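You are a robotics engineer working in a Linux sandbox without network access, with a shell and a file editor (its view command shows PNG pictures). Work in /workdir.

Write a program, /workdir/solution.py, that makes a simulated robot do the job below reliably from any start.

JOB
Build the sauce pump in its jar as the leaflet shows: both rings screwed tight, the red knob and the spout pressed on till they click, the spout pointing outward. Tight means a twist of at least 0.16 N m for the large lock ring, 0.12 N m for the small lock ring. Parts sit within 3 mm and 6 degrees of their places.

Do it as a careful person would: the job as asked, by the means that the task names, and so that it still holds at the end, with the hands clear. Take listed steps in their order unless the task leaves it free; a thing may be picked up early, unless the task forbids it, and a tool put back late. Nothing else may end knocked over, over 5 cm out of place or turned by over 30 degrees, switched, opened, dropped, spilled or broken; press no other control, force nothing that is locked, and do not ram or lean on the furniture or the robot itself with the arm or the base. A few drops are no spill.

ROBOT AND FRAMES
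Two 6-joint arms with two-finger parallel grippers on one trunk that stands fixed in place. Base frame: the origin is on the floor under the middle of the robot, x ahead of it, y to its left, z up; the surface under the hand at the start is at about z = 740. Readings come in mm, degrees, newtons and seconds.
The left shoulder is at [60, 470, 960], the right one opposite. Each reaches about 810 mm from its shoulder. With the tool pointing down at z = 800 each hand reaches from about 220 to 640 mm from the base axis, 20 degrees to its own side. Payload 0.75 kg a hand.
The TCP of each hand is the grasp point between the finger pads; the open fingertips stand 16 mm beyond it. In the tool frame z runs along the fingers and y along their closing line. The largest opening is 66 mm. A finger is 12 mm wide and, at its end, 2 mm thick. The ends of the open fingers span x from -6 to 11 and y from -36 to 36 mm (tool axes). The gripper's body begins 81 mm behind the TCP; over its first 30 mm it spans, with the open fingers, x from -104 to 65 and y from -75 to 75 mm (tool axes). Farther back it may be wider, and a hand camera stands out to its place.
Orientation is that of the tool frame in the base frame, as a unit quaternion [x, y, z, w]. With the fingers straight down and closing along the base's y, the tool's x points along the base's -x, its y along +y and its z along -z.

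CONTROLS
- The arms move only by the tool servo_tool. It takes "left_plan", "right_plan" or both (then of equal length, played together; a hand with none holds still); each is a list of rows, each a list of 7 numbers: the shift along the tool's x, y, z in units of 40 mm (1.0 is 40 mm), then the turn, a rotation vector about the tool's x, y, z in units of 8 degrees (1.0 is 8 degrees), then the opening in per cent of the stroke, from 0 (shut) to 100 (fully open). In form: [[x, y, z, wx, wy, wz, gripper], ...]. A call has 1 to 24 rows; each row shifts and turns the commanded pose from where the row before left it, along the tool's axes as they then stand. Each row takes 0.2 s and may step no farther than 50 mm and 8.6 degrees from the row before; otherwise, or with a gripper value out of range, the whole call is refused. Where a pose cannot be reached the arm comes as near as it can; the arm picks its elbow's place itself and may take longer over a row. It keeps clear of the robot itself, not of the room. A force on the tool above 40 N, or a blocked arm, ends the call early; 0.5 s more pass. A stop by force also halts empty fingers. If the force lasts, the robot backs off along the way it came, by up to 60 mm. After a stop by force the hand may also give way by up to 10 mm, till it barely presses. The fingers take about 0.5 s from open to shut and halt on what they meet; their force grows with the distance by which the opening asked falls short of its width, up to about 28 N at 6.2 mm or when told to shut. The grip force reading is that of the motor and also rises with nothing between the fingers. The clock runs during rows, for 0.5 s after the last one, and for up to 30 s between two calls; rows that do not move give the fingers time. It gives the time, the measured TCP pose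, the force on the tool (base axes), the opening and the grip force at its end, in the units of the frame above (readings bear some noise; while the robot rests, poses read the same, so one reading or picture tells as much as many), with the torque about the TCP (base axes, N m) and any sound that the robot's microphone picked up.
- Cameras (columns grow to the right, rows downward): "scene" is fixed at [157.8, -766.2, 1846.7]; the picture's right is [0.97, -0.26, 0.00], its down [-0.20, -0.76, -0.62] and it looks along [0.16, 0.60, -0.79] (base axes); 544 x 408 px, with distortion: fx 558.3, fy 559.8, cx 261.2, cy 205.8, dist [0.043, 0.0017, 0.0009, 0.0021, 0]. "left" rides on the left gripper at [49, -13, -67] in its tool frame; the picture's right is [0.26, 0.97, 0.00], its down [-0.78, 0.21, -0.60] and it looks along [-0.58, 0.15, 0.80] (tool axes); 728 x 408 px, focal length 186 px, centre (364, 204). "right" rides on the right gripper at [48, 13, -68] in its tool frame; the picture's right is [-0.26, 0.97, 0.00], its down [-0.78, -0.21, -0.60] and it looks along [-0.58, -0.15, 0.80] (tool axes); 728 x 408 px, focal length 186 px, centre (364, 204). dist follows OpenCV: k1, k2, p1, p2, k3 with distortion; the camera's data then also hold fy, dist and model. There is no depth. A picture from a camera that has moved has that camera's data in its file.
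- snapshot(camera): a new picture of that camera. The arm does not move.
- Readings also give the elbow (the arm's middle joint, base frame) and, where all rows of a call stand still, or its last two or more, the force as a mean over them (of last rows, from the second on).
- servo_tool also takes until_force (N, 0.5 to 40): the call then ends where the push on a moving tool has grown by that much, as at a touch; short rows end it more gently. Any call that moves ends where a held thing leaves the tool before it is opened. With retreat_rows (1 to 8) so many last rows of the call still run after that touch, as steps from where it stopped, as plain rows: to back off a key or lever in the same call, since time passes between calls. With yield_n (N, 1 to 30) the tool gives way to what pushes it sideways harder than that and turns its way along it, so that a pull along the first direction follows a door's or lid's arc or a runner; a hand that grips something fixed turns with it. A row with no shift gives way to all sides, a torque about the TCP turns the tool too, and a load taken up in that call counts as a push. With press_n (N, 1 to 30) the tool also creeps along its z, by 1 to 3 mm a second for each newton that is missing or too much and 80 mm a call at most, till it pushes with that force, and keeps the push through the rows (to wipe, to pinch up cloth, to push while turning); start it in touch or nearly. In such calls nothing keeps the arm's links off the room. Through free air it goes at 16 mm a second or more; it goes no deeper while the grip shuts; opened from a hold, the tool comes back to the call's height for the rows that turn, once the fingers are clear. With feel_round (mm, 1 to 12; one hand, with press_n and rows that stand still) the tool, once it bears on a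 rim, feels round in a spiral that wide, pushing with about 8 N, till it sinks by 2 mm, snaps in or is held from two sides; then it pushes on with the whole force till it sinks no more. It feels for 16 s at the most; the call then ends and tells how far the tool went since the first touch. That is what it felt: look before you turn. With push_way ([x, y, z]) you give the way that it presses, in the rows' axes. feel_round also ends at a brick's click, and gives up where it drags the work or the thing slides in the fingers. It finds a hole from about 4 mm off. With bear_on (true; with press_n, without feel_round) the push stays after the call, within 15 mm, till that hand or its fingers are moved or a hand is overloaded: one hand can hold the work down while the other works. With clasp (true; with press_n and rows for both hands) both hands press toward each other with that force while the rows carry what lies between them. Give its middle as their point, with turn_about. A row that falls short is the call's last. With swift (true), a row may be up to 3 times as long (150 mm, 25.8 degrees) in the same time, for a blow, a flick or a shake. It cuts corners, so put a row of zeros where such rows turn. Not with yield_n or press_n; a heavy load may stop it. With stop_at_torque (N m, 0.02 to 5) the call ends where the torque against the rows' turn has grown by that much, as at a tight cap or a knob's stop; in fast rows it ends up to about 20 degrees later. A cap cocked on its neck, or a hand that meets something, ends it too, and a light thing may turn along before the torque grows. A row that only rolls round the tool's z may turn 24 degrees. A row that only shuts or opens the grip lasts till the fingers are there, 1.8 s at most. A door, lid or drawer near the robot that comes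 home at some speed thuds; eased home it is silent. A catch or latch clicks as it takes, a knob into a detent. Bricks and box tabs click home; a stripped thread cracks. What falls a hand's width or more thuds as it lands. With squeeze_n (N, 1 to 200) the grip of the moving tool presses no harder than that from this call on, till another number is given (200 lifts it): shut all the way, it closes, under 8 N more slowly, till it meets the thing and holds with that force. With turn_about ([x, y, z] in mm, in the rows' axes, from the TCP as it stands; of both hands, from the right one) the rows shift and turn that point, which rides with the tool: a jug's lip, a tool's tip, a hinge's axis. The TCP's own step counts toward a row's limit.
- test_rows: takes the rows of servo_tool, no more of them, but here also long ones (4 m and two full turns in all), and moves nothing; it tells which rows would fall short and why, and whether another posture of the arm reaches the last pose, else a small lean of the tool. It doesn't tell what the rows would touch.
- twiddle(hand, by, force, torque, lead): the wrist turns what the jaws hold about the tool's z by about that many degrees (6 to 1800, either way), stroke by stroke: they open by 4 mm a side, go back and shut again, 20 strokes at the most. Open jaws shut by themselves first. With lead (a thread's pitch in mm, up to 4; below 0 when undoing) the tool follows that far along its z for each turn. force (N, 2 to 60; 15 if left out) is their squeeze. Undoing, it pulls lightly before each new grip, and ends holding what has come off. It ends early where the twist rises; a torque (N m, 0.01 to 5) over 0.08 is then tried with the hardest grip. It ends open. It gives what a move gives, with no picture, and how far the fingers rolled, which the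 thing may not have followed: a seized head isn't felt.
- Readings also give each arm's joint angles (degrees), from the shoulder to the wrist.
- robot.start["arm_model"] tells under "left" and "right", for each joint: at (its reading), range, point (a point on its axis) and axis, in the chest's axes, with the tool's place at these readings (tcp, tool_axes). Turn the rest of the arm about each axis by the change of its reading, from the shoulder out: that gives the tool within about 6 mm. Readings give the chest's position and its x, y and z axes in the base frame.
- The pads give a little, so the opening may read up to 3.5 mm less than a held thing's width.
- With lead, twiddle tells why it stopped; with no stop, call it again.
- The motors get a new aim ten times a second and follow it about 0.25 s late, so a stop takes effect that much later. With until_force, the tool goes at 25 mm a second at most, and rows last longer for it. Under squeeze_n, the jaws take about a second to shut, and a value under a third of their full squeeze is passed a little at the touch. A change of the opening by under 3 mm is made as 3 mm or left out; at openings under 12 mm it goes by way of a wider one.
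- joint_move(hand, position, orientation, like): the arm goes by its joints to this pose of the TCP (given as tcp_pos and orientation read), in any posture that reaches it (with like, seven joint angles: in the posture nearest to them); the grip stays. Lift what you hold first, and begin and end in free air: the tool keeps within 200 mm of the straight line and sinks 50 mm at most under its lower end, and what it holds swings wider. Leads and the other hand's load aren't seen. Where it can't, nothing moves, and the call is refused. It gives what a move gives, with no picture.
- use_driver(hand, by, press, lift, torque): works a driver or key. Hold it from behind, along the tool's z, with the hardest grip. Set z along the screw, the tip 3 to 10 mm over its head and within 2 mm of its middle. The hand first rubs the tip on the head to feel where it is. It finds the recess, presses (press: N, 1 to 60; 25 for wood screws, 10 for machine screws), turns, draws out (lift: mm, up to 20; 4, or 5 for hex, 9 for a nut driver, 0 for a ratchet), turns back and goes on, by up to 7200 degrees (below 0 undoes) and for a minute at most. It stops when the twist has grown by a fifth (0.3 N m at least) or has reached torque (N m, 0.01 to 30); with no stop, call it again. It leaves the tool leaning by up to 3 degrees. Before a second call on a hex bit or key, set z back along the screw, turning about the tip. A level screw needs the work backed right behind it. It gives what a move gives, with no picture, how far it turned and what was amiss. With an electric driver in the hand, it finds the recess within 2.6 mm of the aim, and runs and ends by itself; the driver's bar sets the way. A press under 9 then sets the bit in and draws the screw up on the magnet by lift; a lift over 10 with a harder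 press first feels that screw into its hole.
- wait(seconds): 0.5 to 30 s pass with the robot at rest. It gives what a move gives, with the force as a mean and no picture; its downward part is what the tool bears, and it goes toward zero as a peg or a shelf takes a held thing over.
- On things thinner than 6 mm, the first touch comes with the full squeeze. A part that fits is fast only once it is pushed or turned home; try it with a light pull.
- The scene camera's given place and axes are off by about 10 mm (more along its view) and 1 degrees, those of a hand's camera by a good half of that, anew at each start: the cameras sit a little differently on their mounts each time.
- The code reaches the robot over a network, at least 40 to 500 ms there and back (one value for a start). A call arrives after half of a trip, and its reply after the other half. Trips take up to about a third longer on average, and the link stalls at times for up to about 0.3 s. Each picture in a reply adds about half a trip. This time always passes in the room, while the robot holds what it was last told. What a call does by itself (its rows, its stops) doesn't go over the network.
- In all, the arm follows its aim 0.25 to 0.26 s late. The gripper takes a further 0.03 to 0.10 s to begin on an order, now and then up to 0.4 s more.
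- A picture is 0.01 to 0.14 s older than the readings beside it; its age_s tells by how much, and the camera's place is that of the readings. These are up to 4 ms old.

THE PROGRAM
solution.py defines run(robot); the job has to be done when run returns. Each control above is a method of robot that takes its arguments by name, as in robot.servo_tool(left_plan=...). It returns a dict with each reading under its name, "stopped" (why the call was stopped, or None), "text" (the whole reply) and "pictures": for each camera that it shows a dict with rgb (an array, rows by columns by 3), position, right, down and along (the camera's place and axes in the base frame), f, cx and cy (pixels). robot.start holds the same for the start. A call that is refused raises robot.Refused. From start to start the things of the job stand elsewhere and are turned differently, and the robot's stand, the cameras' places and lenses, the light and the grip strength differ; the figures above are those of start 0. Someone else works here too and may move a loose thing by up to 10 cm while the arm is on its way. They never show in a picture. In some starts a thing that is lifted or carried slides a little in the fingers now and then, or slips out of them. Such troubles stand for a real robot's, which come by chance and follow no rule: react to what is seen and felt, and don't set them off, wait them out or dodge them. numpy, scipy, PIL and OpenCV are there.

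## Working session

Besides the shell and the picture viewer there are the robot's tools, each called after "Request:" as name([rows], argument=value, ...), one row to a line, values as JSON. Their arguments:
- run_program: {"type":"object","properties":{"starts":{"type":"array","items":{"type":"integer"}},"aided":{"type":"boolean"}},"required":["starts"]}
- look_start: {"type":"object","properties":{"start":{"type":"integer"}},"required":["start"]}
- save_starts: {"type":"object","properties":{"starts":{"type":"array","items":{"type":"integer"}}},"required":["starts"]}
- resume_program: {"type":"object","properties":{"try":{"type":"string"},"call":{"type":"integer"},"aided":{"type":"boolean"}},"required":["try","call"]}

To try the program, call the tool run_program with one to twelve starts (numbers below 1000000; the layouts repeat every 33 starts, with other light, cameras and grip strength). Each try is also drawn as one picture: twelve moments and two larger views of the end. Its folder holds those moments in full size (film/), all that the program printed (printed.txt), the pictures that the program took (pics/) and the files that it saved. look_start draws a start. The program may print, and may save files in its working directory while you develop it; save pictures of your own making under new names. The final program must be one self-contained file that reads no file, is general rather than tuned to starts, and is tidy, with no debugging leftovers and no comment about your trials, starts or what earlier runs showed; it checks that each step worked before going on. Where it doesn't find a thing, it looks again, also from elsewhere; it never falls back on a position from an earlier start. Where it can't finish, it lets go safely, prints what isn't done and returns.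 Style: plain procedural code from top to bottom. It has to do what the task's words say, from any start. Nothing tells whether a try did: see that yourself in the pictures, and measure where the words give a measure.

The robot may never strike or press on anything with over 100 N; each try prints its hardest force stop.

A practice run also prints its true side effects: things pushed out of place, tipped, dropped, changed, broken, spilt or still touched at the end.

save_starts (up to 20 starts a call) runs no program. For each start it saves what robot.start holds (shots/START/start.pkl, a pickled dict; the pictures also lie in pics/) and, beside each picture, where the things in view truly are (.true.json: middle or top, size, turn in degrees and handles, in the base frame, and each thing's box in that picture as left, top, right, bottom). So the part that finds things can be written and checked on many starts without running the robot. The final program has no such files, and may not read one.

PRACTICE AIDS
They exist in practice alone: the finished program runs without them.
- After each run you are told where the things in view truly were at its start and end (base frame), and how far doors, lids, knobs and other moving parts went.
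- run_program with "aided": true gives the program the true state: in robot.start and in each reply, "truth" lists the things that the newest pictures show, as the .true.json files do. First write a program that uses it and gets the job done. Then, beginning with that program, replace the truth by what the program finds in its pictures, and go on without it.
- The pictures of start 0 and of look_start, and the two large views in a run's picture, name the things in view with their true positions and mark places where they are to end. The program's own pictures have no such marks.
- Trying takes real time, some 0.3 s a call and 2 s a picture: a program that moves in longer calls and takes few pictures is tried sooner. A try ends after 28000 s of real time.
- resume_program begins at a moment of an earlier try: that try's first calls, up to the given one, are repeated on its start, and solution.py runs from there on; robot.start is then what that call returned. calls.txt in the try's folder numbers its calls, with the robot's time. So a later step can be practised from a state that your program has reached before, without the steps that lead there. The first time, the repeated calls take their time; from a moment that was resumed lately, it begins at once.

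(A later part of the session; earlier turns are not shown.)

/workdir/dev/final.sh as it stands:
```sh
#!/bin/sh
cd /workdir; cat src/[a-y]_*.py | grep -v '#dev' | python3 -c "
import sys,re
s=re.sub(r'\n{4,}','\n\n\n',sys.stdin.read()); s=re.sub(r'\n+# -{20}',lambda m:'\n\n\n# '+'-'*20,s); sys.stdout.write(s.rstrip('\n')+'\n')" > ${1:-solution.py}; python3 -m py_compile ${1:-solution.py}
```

```bash
cd /workdir; sed -n 1,330p src/i_build.py
```

```text
# ---------------------------------------------------------------- building

BODY_IN_JAR, ROD_TOP = 16.0, 197.5
# The steps of the leaflet. For each part, on the pump body: its tube, the heights at which it has to find
# its way in, the height at which it is let go and the height at which it ends.
STEPS = {
    "body": (0, [96], 0, 0),
    "large ball": (LARGE_TUBE, [TUBE_TOP], 136, 15.5),
    "small ball": (SMALL_TUBE, [TUBE_TOP], 136, 85),
    "spring": (LARGE_TUBE, [TUBE_TOP], 112, 37.5),
    "rod": (LARGE_TUBE, [TUBE_TOP], 84, 82.5),
    "lid": (0, [ROD_TOP, TUBE_TOP - 5, 97], 90, 90),
    "bush": (LARGE_TUBE, [ROD_TOP, TUBE_TOP], 124.7, 124.7),
    "large ring": (LARGE_TUBE, [ROD_TOP, 136], 119, 112),
    "small ring": (SMALL_TUBE, [TUBE_TOP], 119, 112),
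    "first collar": (LARGE_TUBE, [ROD_TOP], 148.5, 147.5),
    "second collar": (LARGE_TUBE, [ROD_TOP], 158.8, 157.8),
    "spout": (SMALL_TUBE, [TUBE_TOP], 118, 116),
    "knob": (LARGE_TUBE, [ROD_TOP], 190, 186),
}
TIGHT = {"large ring": 0.16, "small ring": 0.12}
# Holds on the pump: the height on the part, its width there and the headings of the hand. The spout is turned
# by its collar, and pressed with the fingertips bearing on top of that.
SPOUT_COLLAR = (27, 22, (0, 180))
PRESSED = {"spout": (39.5, 12, (0, 180)), "knob": (10, 40, range(0, 360, 30))}
ROOMY = ("body", "large ball", "small ball")


def level_like(known, jar):
    """The pose of the jar, whose two ends look alike, at the height of the known pose and headed most nearly like it."""
    return upright(*jar[:2, 3], known[2, 3], yaw_of(known) + wrap(2 * (yaw_of(jar) - yaw_of(known))) / 2)


def pump_frame():
    return places["body"] if "body" in built else places["jar"] @ upright(0, 0, BODY_IN_JAR)


def station_of(name, height, yaw=0.0):
    """The pose of a part on its way in; at the end the lid follows the jar."""
    pose = pump_frame() @ upright(STEPS[name][0], 0, height, yaw)
    if name == "lid" and height < 110:
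        pose = level_like(pose, places["jar"])
    return pose


def height_of(name):
    return places[name][2, 3] - pump_frame()[2, 3]


def yaw_on_pump(pose):
    return wrap(yaw_of(pose) - yaw_of(pump_frame()))


def pump_shape(*more):
    """The tubes and what sits fast on them as one shape in the pump's frame, and the names of these parts."""
    names = [name for name in built if name in ("body", "bush", *TIGHT, *more)] or ["jar"]
    joined = {"solids": [], "sides": [], "lines": []}
    for name in names:
        pose = inverse(pump_frame()) @ places[name]
        joined["lines"] += [apply(pose, line) for line in SHAPES[name]["lines"]]
        for key in ("solids", "sides"):
            joined[key] += [solid(*(apply(pose, ring) for ring in piece["rings"])) for piece in SHAPES[name][key]]
    return make_shape(**joined), names


def in_jar():
    """The parts that are built in, and one that has just been put in its place."""
    loose = [name for name in STEPS if name in places and name not in (*built, *(arm["load"] for arm in arms.values()))]
    return [*built, *(name for name in loose if sits(name, 12))]


def shift_pump(motion):
    for name in ["jar", *in_jar()]:
        places[name] = motion @ places[name]


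def refit_pump(views, shift):
    """Corrects the place of the jar and the pump; if they show much less clearly than of late, they have been moved."""
    for (shape, names), spread, sweep in ((pump_shape("lid"), shift, 14), (pump_shape(), 1, 0)):
        before = pump_frame()
        frame = upright(*before[:2, 3], state["table"] + BODY_IN_JAR, yaw_of(before)) if sweep else before
        spreads = [spread, spread, 2 if sweep else 1, 0, 0, spread / 80]
        correction, share, count = fit_edges(shape, [frame] * len(views), views, spreads, names, sweep)
        log('   pump', ps(frame @ correction), 'moved', correction[:3, 3], 'share %.2f n %d' % (share, count))  #dev
        if sweep and count > 30:
            if share < min(0.55 * np.median(state["pump shares"][-5:]), 0.24):
                raise RuntimeError("the jar is not where it was")
            state["pump shares"].append(share)
        shift_pump(frame @ correction @ inverse(before))
        for view in views:
            view["things"].update({name: (places[name], SHAPES[name]["solids"]) for name in ["jar", *built]})


def viewpoint(hand, pose):
    """A pose near the given one from which the camera sees the pump past the load."""
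    arm, found = arms[hand], [(0, pose)]
    side, points, (shape, names) = unit(pose[:3, 1] * [1, 1, 0]), obstacles(), pump_shape()
    for ahead, aside in ((20, 0), (35, 0), (15, 45), (15, -45), (0, 90), (0, -90)):
        tool = shifted(pose, ahead * np.cross(side, UP) + aside * side + 6 * UP)
        if reach_margin(hand, tool) > 4 and room(hand, tool, arm["width"], points) > 5:
            things = {name: (tool @ arm["grip"] if name == arm["load"] else where, SHAPES[name]["solids"])
                      for name, where in places.items()}
            view = {**state["view"], "tool": tool, "pose": tool @ arm["mount"], "width": arm["width"], "things": things}
            found.append((len(visible_edges(shape, pump_frame(), view, names)) / (1 + abs(aside) / 70 + ahead / 200), tool))
    return max(found, key=lambda item: item[0])[1]


def feel_in(hand):
    """Lets the hand feel round for the opening under its load."""
    way = true_pose(hand)[:3, :3].T @ -UP
    take_readings(state["robot"].servo_tool(**{hand + "_plan": [[0.0] * 7] * 4}, press_n=7, feel_round=4, push_way=way.tolist()))
    forget_command(hand)


def take_aim(hand, name, yaw):
    """Brings the held part over its place, while the camera checks how it is held and where the pump stands."""
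    gate, views = STEPS[name][1][0], []
    go(hand, viewpoint(hand, tool_for(hand, station_of(name, gate + HOVER, yaw))))
    for shift in (3, 1):
        holds(hand)
        views.append(look(hand))
        refit_load(hand, views[-1])
        if shift > 1 or name != "lid":
            refit_pump(views, shift)
        move(hand, tool_for(hand, station_of(name, gate + 11 + 2 * shift, yaw)), stride=15)


def insert(hand, name, yaw):
    """Lowers the held part, past each edge on its way, to where it is let go; False if it sticks."""
    _, gates, release, _ = STEPS[name]
    TAG[0] = 'put ' + name  #dev
    take_aim(hand, name, yaw)
    # The large ring catches sooner on the camera's side, so it is aimed a little short.
    arms[hand]["grip"] = shifted(arms[hand]["grip"], [-0.9 * (name == "large ring"), 0, 0])
    tip = arms[hand]["grip"][:3, 3]
    for gate in gates:
        settle(hand, tool_for(hand, station_of(name, gate + 5, yaw)), tip, 1.5 if name in ROOMY else 0.6,
               (4,) if gate == gates[0] else (14, 5))
        say_gate(name, hand, gate)  #dev
        holds(hand)
        if release > gate:
            return True
        move(hand, aim_at(hand, tool_for(hand, station_of(name, max(gate - 10, release), yaw)), tip), stride=7, force=0 * UP)
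        log('   past gate %.1f' % height_of(name), arms[hand]["force"])  #dev
        if gate - release > 7 and height_of(name) > gate - 3.5:
            feel_in(hand)
            log('   felt %.1f' % height_of(name), arms[hand]["force"]); say_truth(name)  #dev
            if height_of(name) > gate - 3:
                return False
    if name == "lid":
        return work_in(hand)
    for force in (1, 4):
        move(hand, aim_at(hand, tool_for(hand, station_of(name, release, yaw)), tip), stride=9, force=-force * UP)
        log('   down %.1f' % height_of(name), arms[hand]["force"]); say_truth(name)  #dev
        if height_of(name) < release + 3:
            return True
    return height_of(name) < release + 6


def work_in(hand):
    """Stirs the lid round on the jar's rim, with a light push, till its lip is in all round."""
    seat, angles = STEPS["lid"][3], np.arange(1, 21) * np.pi / 5
    sizes = np.minimum(np.minimum(angles, angles[-1] - angles) / 1.9, 1)
    for slack in (2, 4.5):
        middle = station_of("lid", height_of("lid"))
        stir = [middle @ upright(5 * size * np.cos(angle), 5 * size * np.sin(angle), 0, 0.07 * size * np.sin(1.5 * angle))
                for size, angle in zip(sizes, angles)]
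        move(hand, *(tool_for(hand, pose) for pose in stir), stride=10, force=np.array([0.01, 0, -4]))
        move(hand, aim_at(hand, tool_for(hand, station_of("lid", seat)), arms[hand]["grip"][:3, 3]), stride=7, force=-3 * UP)
        log('   worked %.1f' % height_of("lid"), arms[hand]["force"]); say_truth("lid")  #dev
        if height_of("lid") < seat + slack:
            return True
    return False


def press_home(hand):
    """Pushes the held part down, harder and harder, till it clicks."""
    start, name = true_pose(hand), arms[hand]["load"]
    for force in (6, 12, 16, 20, 23, 26, 29):
        if name in state["clicked"] or move(hand, shifted(start, (true_pose(hand) - start)[2, 3] * UP), force=-force * UP):
            break
        log('   pushed', force, state["reply"].get("heard"), height_of(name), arms[hand]["force"])  #dev
    move(hand, shifted(start, (true_pose(hand) - start)[2, 3] * UP), force=0 * UP)


# ---------------------------------------------------------------- checking each step

def seat_of(name, yaw=0.0):
    """Where a part should be by now: the rings rest higher till they are screwed down."""
    return station_of(name, STEPS[name][3] + 6 * (name in TIGHT and name not in built), yaw)


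def sits(name, slack):
    """Whether the part, as it was last seen, is in its place and no higher than by the slack."""
    off = places[name][:3, 3] - seat_of(name)[:3, 3]
    return np.hypot(*off[:2]) < 6 and -6.5 < off[2] < slack and tilt_of(places[name]) < max(8, 1.7 * slack)


def two_views(hand):
    """Pictures from where the hand has drawn back to, and from a little farther on."""
    views, pose = [look(hand)], true_pose(hand)
    move(hand, raised(hand, shifted(pose, 45 * unit(np.cross(pose[:3, 1], UP))), pose[2, 3] + 10))
    return views + [look(hand)]


def other_seats(name, pose):
    """How else a part may sit there: the spout turned in its tube, a loose ring cocked on it."""
    if name == "spout":
        return turns_of(pose, range(10, 360, 10))
    if name in TIGHT and name not in built:
        cocked = [nudge(make_pose(SHAPES[name]["middle"]), [0, 0, 26 * tilt, tilt, 0, 0]) for tilt in (0.17, 0.26)]
        return [turned @ lean for turned in turns_of(pose, range(0, 360, 45)) for lean in cocked]
    return []


def seen_on_pump(name, views):
    """Corrects the place of a part on the pump; False if it does not show there."""
    refit_pump(views, 2)
    before = places[name]
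    spread = [0.7, 0.7, 4, 0.015, 0.015, 0 if name in ROUND else 0.01 if name == "lid" else 0.06]
    found = [(refit(name, views, [2, 2, 3, 0.02, 0.02, 0.03] if name == "body" else spread), places[name])]
    for pose in other_seats(name, before) if found[0][0] < 0.3 else []:
        places[name] = pose
        found.append((0.85 * refit(name, views, spread), places[name]))
    share, pose = max(found, key=lambda item: item[0])
    places[name] = pose if share >= 0.24 else before
    log('   SEAT', name, '%.1f' % (pose[2, 3] - seat_of(name)[2, 3]), 'tilt %.1f' % tilt_of(pose), 'share %.2f' % share, 'yaw %.1f' % np.degrees(yaw_on_pump(pose))); say_truth(name, 'jar', 'body')  #dev
    return share >= 0.24


def seen_inside(name):
    """Looks straight down a tube, where a ball or the spring shows much darker than the rim."""
    top, points = station_of(name, TUBE_TOP)[:3, 3], obstacles()
    hand = nearest_hand(top)
    eye = arms[hand]["mount"][:3, 3]
    pose = min((make_pose(top + 112 * UP - rotation @ eye, rotation) for rotation in map(pointing, ANY)),
               key=lambda pose: pose_cost(hand, pose, 0, arms[hand]["width"], points))
    TAG[0] = 'peek ' + name  #dev
    make_way(hand)
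    go(hand, pose)
    settle(hand, pose, eye, 2)
    view = look(hand)
    refit_pump([view], 2)
    rim = apply(station_of(name, TUBE_TOP), circle(16.4 if STEPS[name][0] == LARGE_TUBE else 10.2, 0))
    rim, inside = (sample(tones(view), project(view, points)[None])[0, :, 0]
                   for points in (rim, apply(seat_of(name), SHAPES[name]["corners"] * [0.85, 0.85, 0.8])))
    log('   INSIDE', name, np.percentile(inside, [25, 50]) - np.median(rim)); say_truth(name)  #dev
    return np.percentile(inside, 25) < np.median(rim) - (0.8 if name == "spring" else 1.1)


# ---------------------------------------------------------------- the steps

def make_reachable(name, onward):
    """Moves a part, or what stands in its way, so that it can be taken better; False if nothing can be moved."""
    log('RELAY', name)  #dev
    return (any(park(name, between=between, onward=onward) for between in (name in ROUND, name not in ROUND))
            or park(name, between=True) or any(map(park, loose_neighbours(name, 38))) or park(name))


def take(name):
    """Picks a part up so that it can go to its place, by way of free spots if need be; returns the hand and its yaw there."""
    _, gates, release, _ = STEPS[name]
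    angles = ANY if name in ROUND else {"body": (0, 180), "lid": (0,), "spout": range(-135, 136, 15)}[name]
    state["leeway"] = 0
    for _ in range(8):
        onward = task_for(name, turns_of(station_of(name, release), angles), gates[0] - release)
        way = plan(onward, places[name], np.abs(angles) / 60 * (name == "spout"))
        if way["cost"] < np.inf:
            if pick(name, way):
                return way["hand"], yaw_on_pump(way["goal"])
        elif not make_reachable(name, onward):
            if state["leeway"] > 8:
                break
            state["leeway"] += 4
    raise RuntimeError("the %s cannot be picked up" % name)


def place(name):
    """Takes a part and leaves it in its place on the pump."""
    slack = 2.8 if name == "lid" else 12 if name in TIGHT else 6.5
    if not built:
        place_jar()
    if not sits(name, slack):
        hand, yaw = take(name)
        if not insert(hand, name, yaw):
            lift_clear(hand)
            if not insert(hand, name, yaw):
                raise RuntimeError("the %s does not go in" % name)
        if name == "knob":
            press_home(hand)
        let_go(hand)
        state["lost"][name] = places[name] = seat_of(name, yaw)
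        if name not in state["clicked"] and not (seen_inside(name) if name in ENCLOSED else seen_on_pump(name, two_views(hand))):
            lose(name)
            raise RuntimeError("the %s does not show in its place" % name)
        del state["lost"][name]
    if not sits(name, slack):
        raise RuntimeError("the %s does not sit right" % name)
    if name == "body":
        places[name] = upright(*places[name][:3, 3], yaw_of(places[name]))
    else:
        places[name] = seat_of(name, yaw_on_pump(places[name]))
    built.append(name)


def free_arc(hand, name, point, opening):
    """The hand upright over the point at the start of its widest free turn, and that turn in degrees."""
    points, start = obstacles(name, "body"), make_pose(point, pointing(0))
    start = start @ upright(0, 0, 0, np.radians(-160) - readings_for(hand, start)[5])
    best, clear = (start, 0), 0
    for angle in range(0, 321, 10):
        pose = start @ upright(0, 0, 0, np.radians(angle))
        clear = clear + 10 if reach_margin(hand, shifted(pose, 30 * UP)) > 0 and room(hand, pose, opening, points) > -3 else 0
        best = max(best, (pose @ upright(0, 0, 0, np.radians(10 - clear)), clear - 10), key=lambda found: found[1])
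    return best


def twist_on(hand):
    return state["reply"][hand + "_moment"][2]


def roll_to_stop(hand, name, arc, free):
    """Rolls the hand by the arc, slowly beyond the free part of it; True if the twist has ended that."""
    for angle, step in [(free, 16), *((part, 4) for part in np.diff([*np.arange(free, arc, 64), arc]))]:
        growth = 1.4 * TIGHT[name] - np.clip(twist_on(hand) - 0.06, 0, TIGHT[name])
        if angle and (roll(hand, angle, step, stop_at_torque=float(growth)) or twist_on(hand) > 1.15 * TIGHT[name]):
            return True
    return False
```

```bash
cd /workdir; rm -rf tmp/src_056; cp -r src tmp/src_056; dev/final.sh; python3 dev/lint.py solution.py 130; wc -l solution.py; grep -n "truth\|open(\|#dev\|log(" solution.py | head; md5sum solution.py; rm -rf runs/054*/pics runs/055*/pics
```

```text
unused top ['run']
2235 lines
2234 solution.py
311:        red, green, blue = np.log(cv2.GaussianBlur(view["rgb"].astype(np.float32), (0, 0), 0.6) + 25).transpose(2, 0, 1)
46cfae8d9bdf8def10885440b03ab703  solution.py
```

Request:
run_program(starts=[262,263,265,267,268,270], aided=false)

```text
start 262: the program ran to its end; ended at 1174 s after 780 calls; force stops 0; side effects: none; picture: runs/057_start262/film.png
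truly, at the start (base frame, mm): pump jar middle [626.0, -78.0, 796.0], turned -85.0 degrees; pump body middle [704.0, 224.0, 806.0], turned -149.0 degrees; large valve ball middle [486.0, -213.0, 749.0], turned 33.0 degrees; small valve ball middle [505.0, -306.0, 747.0], turned 64.0 degrees; pump spring middle [659.0, 120.0, 762.0], turned -95.0 degrees; piston rod middle [545.0, 233.0, 798.0], turned 60.0 degrees; pump lid middle [490.0, 122.0, 751.0], turned -167.0 degrees; guide bush middle [443.0, -134.0, 751.0], turned -109.0 degrees; portion collar middle [398.0, -66.0, 745.0], turned -94.0 degrees; portion collar middle [453.0, -74.0, 745.0], turned -113.0 degrees; large lock ring middle [377.0, -219.0, 754.0], turned -154.0 degrees; small lock ring middle [357.0, -125.0, 747.0], turned 117.0 degrees; plunger knob middle [508.0, -113.0, 751.0], turned 176.0 degrees; pump spout middle [536.0, -388.0, 751.0], turned 20.0 degrees; end knob middle [440.0, 380.0, 750.0], turned 90.0 degrees; wooden grip middle [530.0, 360.0, 780.0], turned 90.0 degrees
truly, at the end (base frame, mm): pump jar middle [370.0, 17.0, 796.0], turned -84.0 degrees; pump body middle [370.0, 16.0, 822.0], turned -86.0 degrees; piston rod middle [368.0, 46.0, 896.0], turned 33.0 degrees; pump lid middle [370.0, 17.0, 857.0], turned -85.0 degrees; guide bush middle [368.0, 45.0, 892.0], turned 163.0 degrees; portion collar middle [368.0, 46.0, 909.0], turned -136.0 degrees; portion collar middle [368.0, 46.0, 920.0], turned 146.0 degrees; large lock ring middle [368.0, 46.0, 882.0], turned 139.0 degrees; small lock ring middle [372.0, -20.0, 876.0], turned 172.0 degrees; plunger knob middle [368.0, 46.0, 953.0], turned 136.0 degrees; pump spout middle [374.0, -51.0, 905.0], turned -87.0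 degrees; end knob middle [440.0, 380.0, 750.0], turned 90.0 degrees; heat guard middle [460.0, 470.0, 747.0], turned 90.0 degrees; wooden grip middle [530.0, 360.0, 780.0], turned 90.0 degrees; knurled nut middle [395.0, 600.0, 747.0], turned 90.0 degrees; three-armed stem middle [612.0, 460.0, 812.0], turned -90.0 degrees
The pump is built.

start 263: the program ran to its end; ended at 835 s after 591 calls; force stops 0; side effects: none; picture: runs/057_start263/film.png
truly, at the start (base frame, mm): pump jar middle [443.0, -57.0, 796.0], turned 83.0 degrees; pump body middle [587.0, 115.0, 806.0], turned 74.0 degrees; large valve ball middle [456.0, -276.0, 749.0], turned 136.0 degrees; small valve ball middle [484.0, -367.0, 747.0], turned -157.0 degrees; pump spring middle [481.0, 69.0, 762.0], turned -53.0 degrees; piston rod middle [549.0, 207.0, 798.0], turned 63.0 degrees; pump lid middle [333.0, 164.0, 751.0], turned -76.0 degrees; guide bush middle [555.0, -113.0, 751.0], turned -114.0 degrees; portion collar middle [564.0, 14.0, 745.0], turned -40.0 degrees; portion collar middle [660.0, -177.0, 745.0], turned 50.0 degrees; large lock ring middle [734.0, -325.0, 754.0], turned 157.0 degrees; small lock ring middle [406.0, -336.0, 747.0], turned -14.0 degrees; plunger knob middle [339.0, -405.0, 751.0], turned 96.0 degrees; pump spout middle [410.0, -205.0, 751.0], turned -159.0 degrees; drying block middle [555.0, -320.0, 750.0], turned -90.0 degrees; wooden grip middle [480.0, 310.0, 780.0], turned 90.0 degrees
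truly, at the end (base frame, mm): pump jar middle [321.0, 13.0, 796.0], turned 82.0 degrees; pump body middle [321.0, 12.0, 822.0], turned 81.0 degrees; piston rod middle [316.0, -17.0, 896.0], turned 24.0 degrees; pump lid middle [321.0, 13.0, 857.0], turned 81.0 degrees; portion collar middle [316.0, -17.0, 920.0], turned -111.0 degrees; portion collar middle [316.0, -17.0, 909.0], turned 145.0 degrees; large lock ring middle [316.0, -17.0, 882.0], turned -116.0 degrees; small lock ring middle [326.0, 48.0, 876.0], turned 155.0 degrees; plunger knob middle [316.0, -17.0, 953.0], turned -124.0 degrees; pump spout middle [331.0, 78.0, 905.0], turned 81.0 degrees; heat guard middle [410.0, 420.0, 747.0], turned 90.0 degrees; wooden grip middle [480.0, 310.0, 780.0], turned 90.0 degrees; three-armed stem middle [562.0, 410.0, 812.0], turned -90.0 degrees; drying block middle [555.0, -320.0, 750.0], turned -90.0 degrees
The pump is built.

start 265: the program ran to its end; ended at 1115 s after 609 calls; force stops 0; side effects: none; picture: runs/057_start265/film.png
truly, at the start (base frame, mm): pump jar middle [552.0, 119.0, 796.0], turned -8.0 degrees; pump body middle [492.0, 304.0, 806.0], turned 130.0 degrees; large valve ball middle [274.0, 25.0, 749.0], turned -22.0 degrees; small valve ball middle [344.0, 131.0, 747.0], turned 34.0 degrees; pump spring middle [534.0, 497.0, 762.0], turned -32.0 degrees; piston rod middle [467.0, 440.0, 798.0], turned 73.0 degrees; pump lid middle [341.0, 247.0, 751.0], turned -176.0 degrees; guide bush middle [590.0, 319.0, 751.0], turned 125.0 degrees; portion collar middle [569.0, 215.0, 745.0], turned -167.0 degrees; portion collar middle [467.0, -39.0, 745.0], turned -139.0 degrees; large lock ring middle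 [390.0, -156.0, 754.0], turned 15.0 degrees; small lock ring middle [354.0, 53.0, 747.0], turned -144.0 degrees; plunger knob middle [431.0, -225.0, 751.0], turned -82.0 degrees; pump spout middle [351.0, -60.0, 751.0], turned -103.0 degrees; drying block middle [555.0, -120.0, 750.0], turned -90.0 degrees; wooden grip middle [480.0, 510.0, 780.0], turned 90.0 degrees
truly, at the end (base frame, mm): pump jar middle [357.0, 100.0, 796.0], turned -7.0 degrees; pump body middle [358.0, 100.0, 822.0], turned -8.0 degrees; pump lid middle [358.0, 100.0, 857.0], turned -8.0 degrees; guide bush middle [328.0, 104.0, 892.0], turned 54.0 degrees; portion collar middle [329.0, 104.0, 909.0], turned -115.0 degrees; portion collar middle [329.0, 104.0, 920.0], turned -115.0 degrees; large lock ring middle [328.0, 104.0, 882.0], turned -16.0 degrees; small lock ring middle [394.0, 94.0, 876.0], turned -169.0 degrees; plunger knob middle [329.0, 105.0, 953.0], turned -116.0 degrees; pump spout middle [425.0, 90.0, 905.0], turned -8.0 degrees; end knob middle [390.0, 530.0, 750.0], turned 90.0 degrees; wooden grip middle [480.0, 510.0, 780.0], turned 90.0 degrees; heat guard middle [410.0, 620.0, 747.0], turned 90.0 degrees; three-armed stem middle [562.0, 610.0, 812.0], turned -90.0 degrees; drip tray middle [540.0, -635.0, 750.0], turned -90.0 degrees; drying block middle [555.0, -120.0, 750.0], turned -90.0 degrees
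the bush does not show in its place
The pump is built.

start 267: the program ran to its end; ended at 4130 s after 1669 calls; force stops 0; side effects: none; picture: runs/057_start267/film.png
truly, at the start (base frame, mm): pump jar middle [517.0, 24.0, 796.0], turned 75.0 degrees; pump body middle [526.0, 247.0, 806.0], turned 18.0 degrees; large valve ball middle [561.0, -177.0, 749.0], turned -23.0 degrees; small valve ball middle [281.0, 21.0, 758.0], turned -63.0 degrees; pump spring middle [610.0, 334.0, 762.0], turned -87.0 degrees; piston rod middle [422.0, 239.0, 798.0], turned 117.0 degrees; pump lid middle [316.0, 263.0, 751.0], turned -89.0 degrees; guide bush middle [340.0, 391.0, 751.0], turned 6.0 degrees; portion collar middle [363.0, -19.0, 745.0], turned -62.0 degrees; portion collar middle [291.0, 22.0, 745.0], turned 160.0 degrees; large lock ring middle [422.0, -255.0, 754.0], turned -16.0 degrees; small lock ring middle [370.0, -83.0, 747.0], turned 12.0 degrees; plunger knob middle [326.0, -274.0, 751.0], turned -38.0 degrees; pump spout middle [376.0, 80.0, 751.0], turned -98.0 degrees; drying block middle [505.0, -170.0, 750.0], turned -90.0 degrees; wooden grip middle [430.0, 460.0, 780.0], turned 90.0 degrees
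truly, at the end (base frame, mm): pump jar middle [283.0, 50.0, 796.0], turned 75.0 degrees; pump body middle [284.0, 51.0, 822.0], turned 73.0 degrees; pump lid middle [283.0, 50.0, 857.0], turned 74.0 degrees; guide bush middle [275.0, 22.0, 892.0], turned -39.0 degrees; portion collar middle [275.0, 23.0, 909.0], turned -107.0 degrees; portion collar middle [275.0, 22.0, 920.0], turned -110.0 degrees; large lock ring middle [275.0, 22.0, 882.0], turned 48.0 degrees; small lock ring middle [294.0, 85.0, 876.0], turned -76.0 degrees; plunger knob middle [326.0, -274.0, 751.0], turned -38.0 degrees; pump spout middle [151.0, -131.0, 57.0], turned -46.0 degrees; wooden grip middle [430.0, 460.0, 780.0], turned 90.0 degrees; end knob middle [340.0, 480.0, 750.0], turned 90.0 degrees; heat guard middle [360.0, 570.0, 747.0], turned 90.0 degrees; three-armed stem middle [512.0, 560.0, 812.0], turned -90.0 degrees; drying block middle [505.0, -170.0, 750.0], turned -90.0 degrees; drip tray middle [490.0, -685.0, 750.0], turned -90.0 degrees
stopped in row 9 (left hand): the held thing left the tool; the commanded pose is now the measured one
stopped in row 12 (right hand): the held thing left the tool; the commanded pose is now the measured one
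stopped in row 8 (left hand): the held thing left the tool; the commanded pose is now the measured one
the spout is not to be seen
the spout is not to be seen
the spout is not to be seen
the spout is not to be seen
Stopped (too many mishaps). Not fitted: spout, knob.

start 268: the program ran to its end; ended at 1001 s after 651 calls; force stops 0; side effects: none; picture: runs/057_start268/film.png
truly, at the start (base frame, mm): pump jar middle [448.0, -56.0, 796.0], turned -86.0 degrees; pump body middle [588.0, 223.0, 806.0], turned 172.0 degrees; large valve ball middle [492.0, -177.0, 749.0], turned 134.0 degrees; small valve ball middle [606.0, -313.0, 747.0], turned 139.0 degrees; pump spring middle [385.0, 299.0, 762.0], turned 57.0 degrees; piston rod middle [491.0, 253.0, 798.0], turned 119.0 degrees; pump lid middle [365.0, 140.0, 751.0], turned -91.0 degrees; guide bush middle [409.0, -182.0, 751.0], turned -166.0 degrees; portion collar middle [501.0, 74.0, 745.0], turned 53.0 degrees; portion collar middle [318.0, -62.0, 745.0], turned -90.0 degrees; large lock ring middle [639.0, -102.0, 754.0], turned 3.0 degrees; small lock ring middle [602.0, -159.0, 747.0], turned 90.0 degrees; plunger knob middle [337.0, -174.0, 751.0], turned 143.0 degrees; pump spout middle [579.0, 51.0, 751.0], turned 84.0 degrees; drying block middle [555.0, -270.0, 750.0], turned -90.0 degrees; wooden grip middle [480.0, 360.0, 780.0], turned 90.0 degrees
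truly, at the end (base frame, mm): pump jar middle [320.0, 15.0, 796.0], turned -87.0 degrees; pump body middle [320.0, 16.0, 822.0], turned 92.0 degrees; piston rod middle [321.0, -14.0, 896.0], turned 92.0 degrees; pump lid middle [320.0, 15.0, 857.0], turned 93.0 degrees; guide bush middle [321.0, -14.0, 892.0], turned -153.0 degrees; portion collar middle [321.0, -14.0, 920.0], turned 24.0 degrees; portion collar middle [321.0, -15.0, 909.0], turned 136.0 degrees; large lock ring middle [321.0, -14.0, 882.0], turned 99.0 degrees; small lock ring middle [319.0, 52.0, 876.0], turned 88.0 degrees; plunger knob middle [321.0, -14.0, 953.0], turned 173.0 degrees; pump spout middle [318.0, 83.0, 905.0], turned 91.0 degrees; end knob middle [390.0, 380.0, 750.0], turned 90.0 degrees; wooden grip middle [480.0, 360.0, 780.0], turned 90.0 degrees; heat guard middle [410.0, 470.0, 747.0], turned 90.0 degrees; knurled nut middle [345.0, 600.0, 747.0], turned 90.0 degrees; three-armed stem middle [562.0, 460.0, 812.0], turned -90.0 degrees
the small ring is not in the fingers
The pump is built.

start 270: the program ran to its end; ended at 996 s after 684 calls; force stops 0; side effects: none; picture: runs/057_start270/film.png
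truly, at the start (base frame, mm): pump jar middle [539.0, -39.0, 796.0], turned -157.0 degrees; pump body middle [593.0, 221.0, 806.0], turned 99.0 degrees; large valve ball middle [600.0, -151.0, 749.0], turned 27.0 degrees; small valve ball middle [295.0, -47.0, 747.0], turned -45.0 degrees; pump spring middle [568.0, 332.0, 762.0], turned -136.0 degrees; piston rod middle [519.0, 254.0, 798.0], turned 70.0 degrees; pump lid middle [362.0, 188.0, 751.0], turned -87.0 degrees; guide bush middle [297.0, -120.0, 751.0], turned -39.0 degrees; portion collar middle [477.0, 111.0, 745.0], turned -109.0 degrees; portion collar middle [397.0, -67.0, 745.0], turned 8.0 degrees; large lock ring middle [456.0, -175.0, 754.0], turned -95.0 degrees; small lock ring middle [332.0, -227.0, 747.0], turned 144.0 degrees; plunger knob middle [399.0, -250.0, 751.0], turned -90.0 degrees; pump spout middle [662.0, -261.0, 751.0], turned 24.0 degrees; drying block middle [555.0, -220.0, 750.0], turned -90.0 degrees
truly, at the end (base frame, mm): pump jar middle [339.0, 44.0, 796.0], turned -156.0 degrees; pump body middle [339.0, 45.0, 822.0], turned 24.0 degrees; pump lid middle [339.0, 45.0, 857.0], turned 24.0 degrees; large lock ring middle [312.0, 32.0, 882.0], turned -82.0 degrees; small lock ring middle [372.0, 59.0, 876.0], turned 123.0 degrees; pump spout middle [401.0, 71.0, 905.0], turned 23.0 degrees; end knob middle [390.0, 430.0, 750.0], turned 90.0 degrees; wooden grip middle [480.0, 410.0, 780.0], turned 90.0 degrees; heat guard middle [410.0, 520.0, 747.0], turned 90.0 degrees; three-armed stem middle [562.0, 510.0, 812.0], turned -90.0 degrees; knurled nut middle [345.0, 650.0, 747.0], turned 90.0 degrees; drying block middle [555.0, -220.0, 750.0], turned -90.0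 degrees
The pump is built.
```

```bash
cd /workdir; ls -la --time-style=full-iso runs/057_*/calls.txt runs/057_*/film.png | cut -c24-; ls runs/057_start267 runs/057_start267/pics | head -20; ls runs/057_start267/pics | wc -l; grep -n "left the tool" runs/057_start267/calls.txt | cut -c1-200; head -5 runs/057_start267/calls.txt | cut -c1-200
```

```text
t   17522 1970-01-01 00:00:00.000000000 +0000 runs/057_start262/calls.txt
t 1487661 1970-01-01 00:00:00.000000000 +0000 runs/057_start262/film.png
t   13161 1970-01-01 00:00:00.000000000 +0000 runs/057_start263/calls.txt
t 1428175 1970-01-01 00:00:00.000000000 +0000 runs/057_start263/film.png
t   13619 1970-01-01 00:00:00.000000000 +0000 runs/057_start265/calls.txt
t 1390927 1970-01-01 00:00:00.000000000 +0000 runs/057_start265/film.png
t   38738 1970-01-01 00:00:00.000000000 +0000 runs/057_start267/calls.txt
t 1317580 1970-01-01 00:00:00.000000000 +0000 runs/057_start267/film.png
t   14494 1970-01-01 00:00:00.000000000 +0000 runs/057_start268/calls.txt
t 1494695 1970-01-01 00:00:00.000000000 +0000 runs/057_start268/film.png
t   15252 1970-01-01 00:00:00.000000000 +0000 runs/057_start270/calls.txt
t 1439351 1970-01-01 00:00:00.000000000 +0000 runs/057_start270/film.png
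runs/057_start267:
calls.txt
film
film.png
pics
printed.txt
solution.py

runs/057_start267/pics:
000_left.json
000_left.png
000_right.json
000_right.png
000_scene.json
000_scene.png
004_left.json
004_left.png
006_right.json
006_right.png
008_left.json
1254
1 0.9 s joint_move
2 1.9 s joint_move
3 5.0 s servo_tool
4 5.3 s snapshot
5 5.8 s snapshot
```

View /workdir/runs/057_start267/film.png

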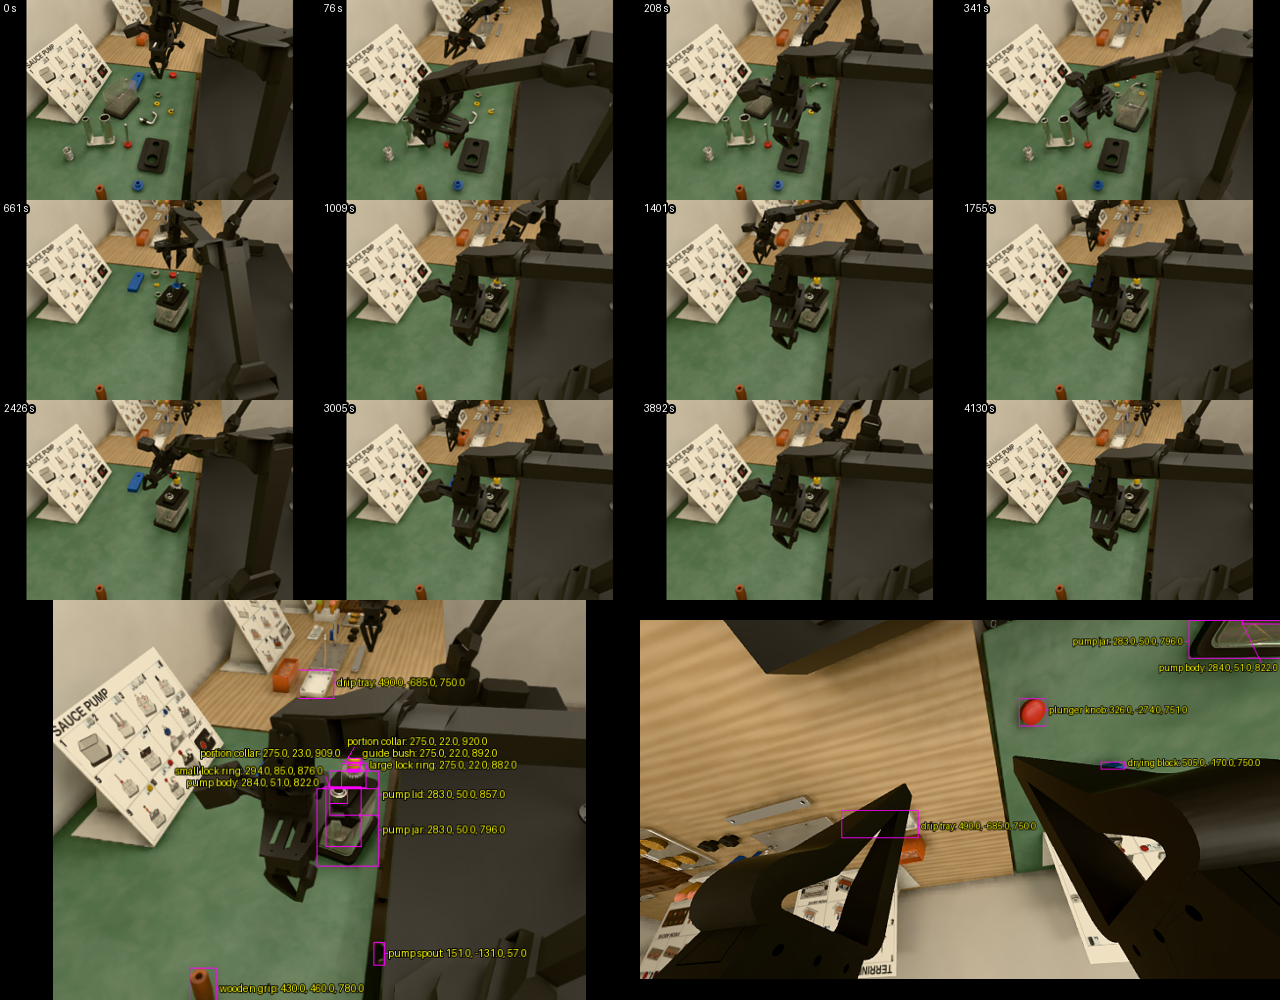

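View /workdir/runs/057_start270/film.png

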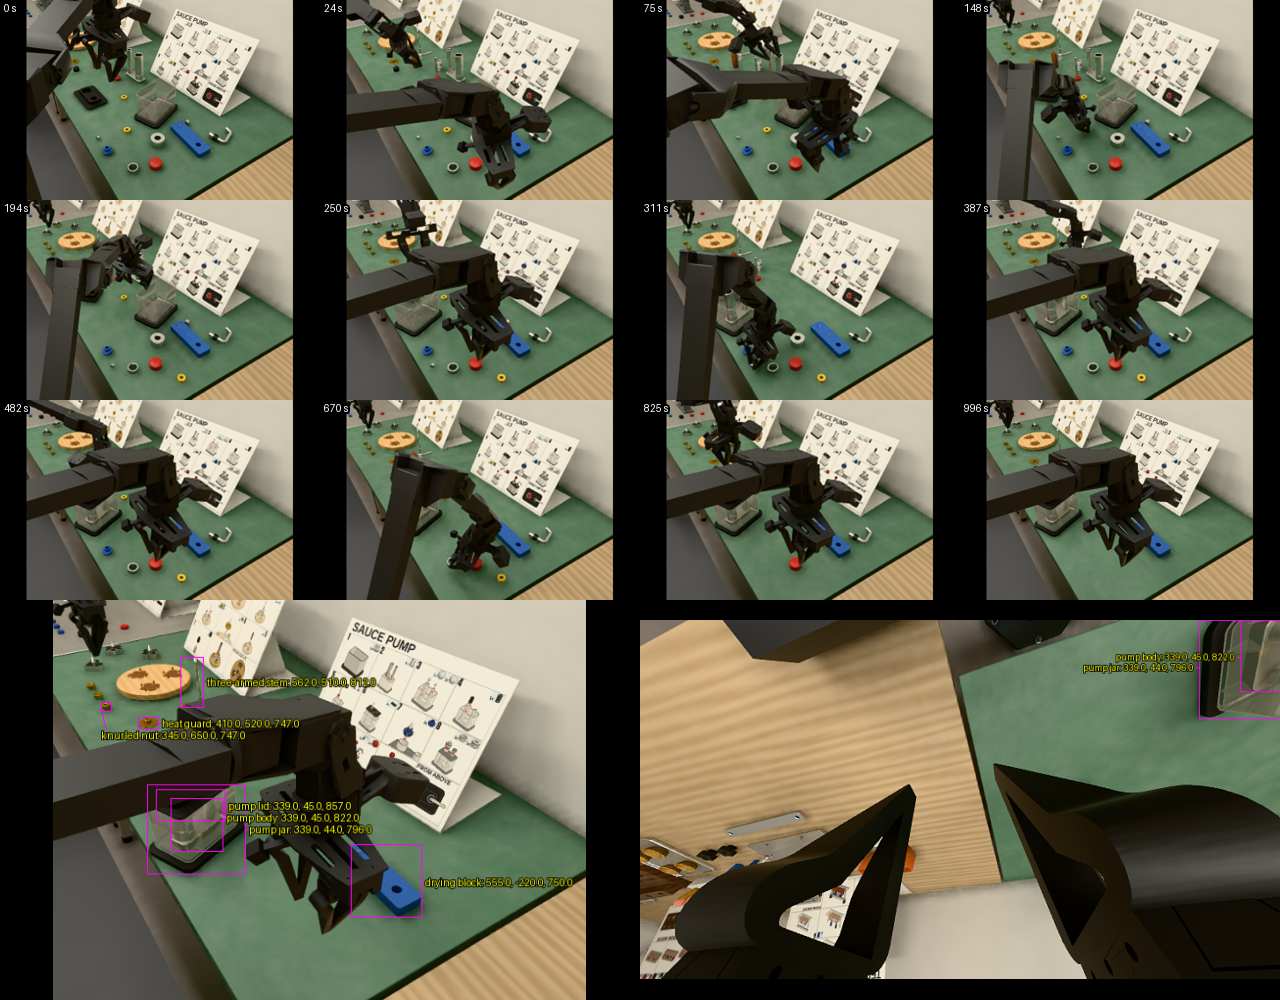

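```bash
cd /workdir; cat runs/057_start267/printed.txt; awk '$2>880 && $2<1130' runs/057_start267/calls.txt | awk '{printf "%s:%s:%s ", $1,$2,substr($4,1,5)}' | fold -w 220; echo; ls runs/057_start267/pics/*.png | sed 's/.*\///; s/.png//' | awk -F_ '$1>480 && $1<680' | tr '\n' ' '; echo; cat runs/057_start267/pics/004_left.json | head -30; ls runs/057_start270/pics/*.png | tail -5
```

```text
stopped in row 9 (left hand): the held thing left the tool; the commanded pose is now the measured one
stopped in row 12 (right hand): the held thing left the tool; the commanded pose is now the measured one
stopped in row 8 (left hand): the held thing left the tool; the commanded pose is now the measured one
the spout is not to be seen
the spout is not to be seen
the spout is not to be seen
the spout is not to be seen
Stopped (too many mishaps). Not fitted: spout, knob.
505:884.0:servo 506:886.1:servo 507:889.3:servo 508:890.4:servo 509:891.6:servo 510:893.1:servo 511:897.0:servo 512:898.2:servo 513:901.2:servo 514:902.4:servo 515:903.5:servo 516:905.0:servo 517:908.8:servo 518:910.6:se
rvo 519:911.8:servo 520:914.8:servo 521:916.0:servo 522:917.4:servo 523:921.6:servo 524:924.9:servo 525:925.9:servo 526:927.1:servo 527:928.3:servo 528:929.5:servo 529:930.8:servo 530:932.0:servo 531:933.5:servo 532:935.
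5:servo 533:936.5:joint 534:936.8:snaps 535:938.4:servo 536:938.6:snaps 537:942.8:servo 538:945.8:servo 539:946.0:snaps 540:947.4:servo 541:947.6:snaps 542:949.0:servo 543:950.3:servo 544:951.5:servo 545:952.7:servo 546:
954.3:servo 547:954.6:snaps 548:958.7:servo 549:959.1:snaps 550:960.9:servo 551:961.3:snaps 552:962.8:servo 553:964.0:servo 554:965.2:servo 555:966.4:servo 556:968.0:servo 557:970.0:servo 558:971.4:servo 559:973.2:servo 
560:973.4:snaps 561:975.0:servo 562:975.2:snaps 563:981.3:servo 564:981.6:snaps 565:983.0:servo 566:983.3:snaps 567:984.7:servo 568:985.9:servo 569:987.1:servo 570:988.4:servo 571:989.6:servo 572:991.1:servo 573:991.4:sn
aps 574:997.5:servo 575:999.5:servo 576:999.8:snaps 577:1001.4:servo 578:1001.7:snaps 579:1003.2:servo 580:1004.5:servo 581:1005.7:servo 582:1007.0:servo 583:1008.2:servo 584:1009.4:servo 585:1011.0:servo 586:1012.8:serv
o 587:1014.3:servo 588:1016.1:servo 589:1016.3:snaps 590:1017.8:servo 591:1018.2:snaps 592:1025.1:servo 593:1028.1:servo 594:1028.4:snaps 595:1029.8:servo 596:1030.1:snaps 597:1031.5:servo 598:1032.8:servo 599:1034.1:ser
vo 600:1035.3:servo 601:1036.9:servo 602:1037.2:snaps 603:1041.0:servo 604:1042.1:servo 605:1043.5:servo 606:1044.6:joint 607:1046.8:servo 608:1049.8:servo 609:1050.0:snaps 610:1052.4:servo 611:1052.6:snaps 612:1056.0:se
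rvo 613:1056.3:snaps 614:1058.8:servo 615:1059.0:snaps 616:1065.3:servo 617:1067.9:servo 618:1068.2:snaps 619:1070.6:servo 620:1070.9:snaps 621:1074.4:servo 622:1074.7:snaps 623:1077.2:servo 624:1077.6:snaps 625:1087.5:s
ervo 626:1093.2:servo 627:1093.4:snaps 628:1094.8:servo 629:1095.1:snaps 630:1096.5:servo 631:1097.9:servo 632:1098.8:servo 633:1099.9:servo 634:1101.3:servo 635:1102.9:servo 636:1103.1:snaps 637:1104.5:joint 638:1107.4:
servo 639:1108.4:servo 640:1109.8:servo 641:1110.8:joint 642:1113.9:servo 643:1114.2:snaps 644:1116.8:servo 645:1117.0:snaps 646:1120.5:servo 647:1120.7:snaps 648:1123.1:servo 649:1123.4:snaps 
497_left 499_left 502_right 504_right 511_right 516_right 518_right 531_right 533_right 538_left 580_left 582_left 585_right 587_right 593_right 596_right 598_right 607_right 609_right 611_right 613_right 620_right 623_right 625_right 637_right 639_right 642_right 644_right 650_right 657_left 659_left 661_left 663_left 667_right 669_right 671_right 673_right 676_left 678_left 
{"position": [384.1, 379.7, 1004.8], "right": [0.5995, 0.7904, -0.1257], "down": [0.4042, -0.1634, 0.9], "along": [0.6908, -0.5903, -0.4175], "f": 185.9, "cx": 364.0, "cy": 204.0, "age_s": 0.03}runs/057_start270/pics/701_right.png
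runs/057_start270/pics/703_right.png
runs/057_start270/pics/710_right.png
runs/057_start270/pics/713_right.png
runs/057_start270/pics/716_right.png
```

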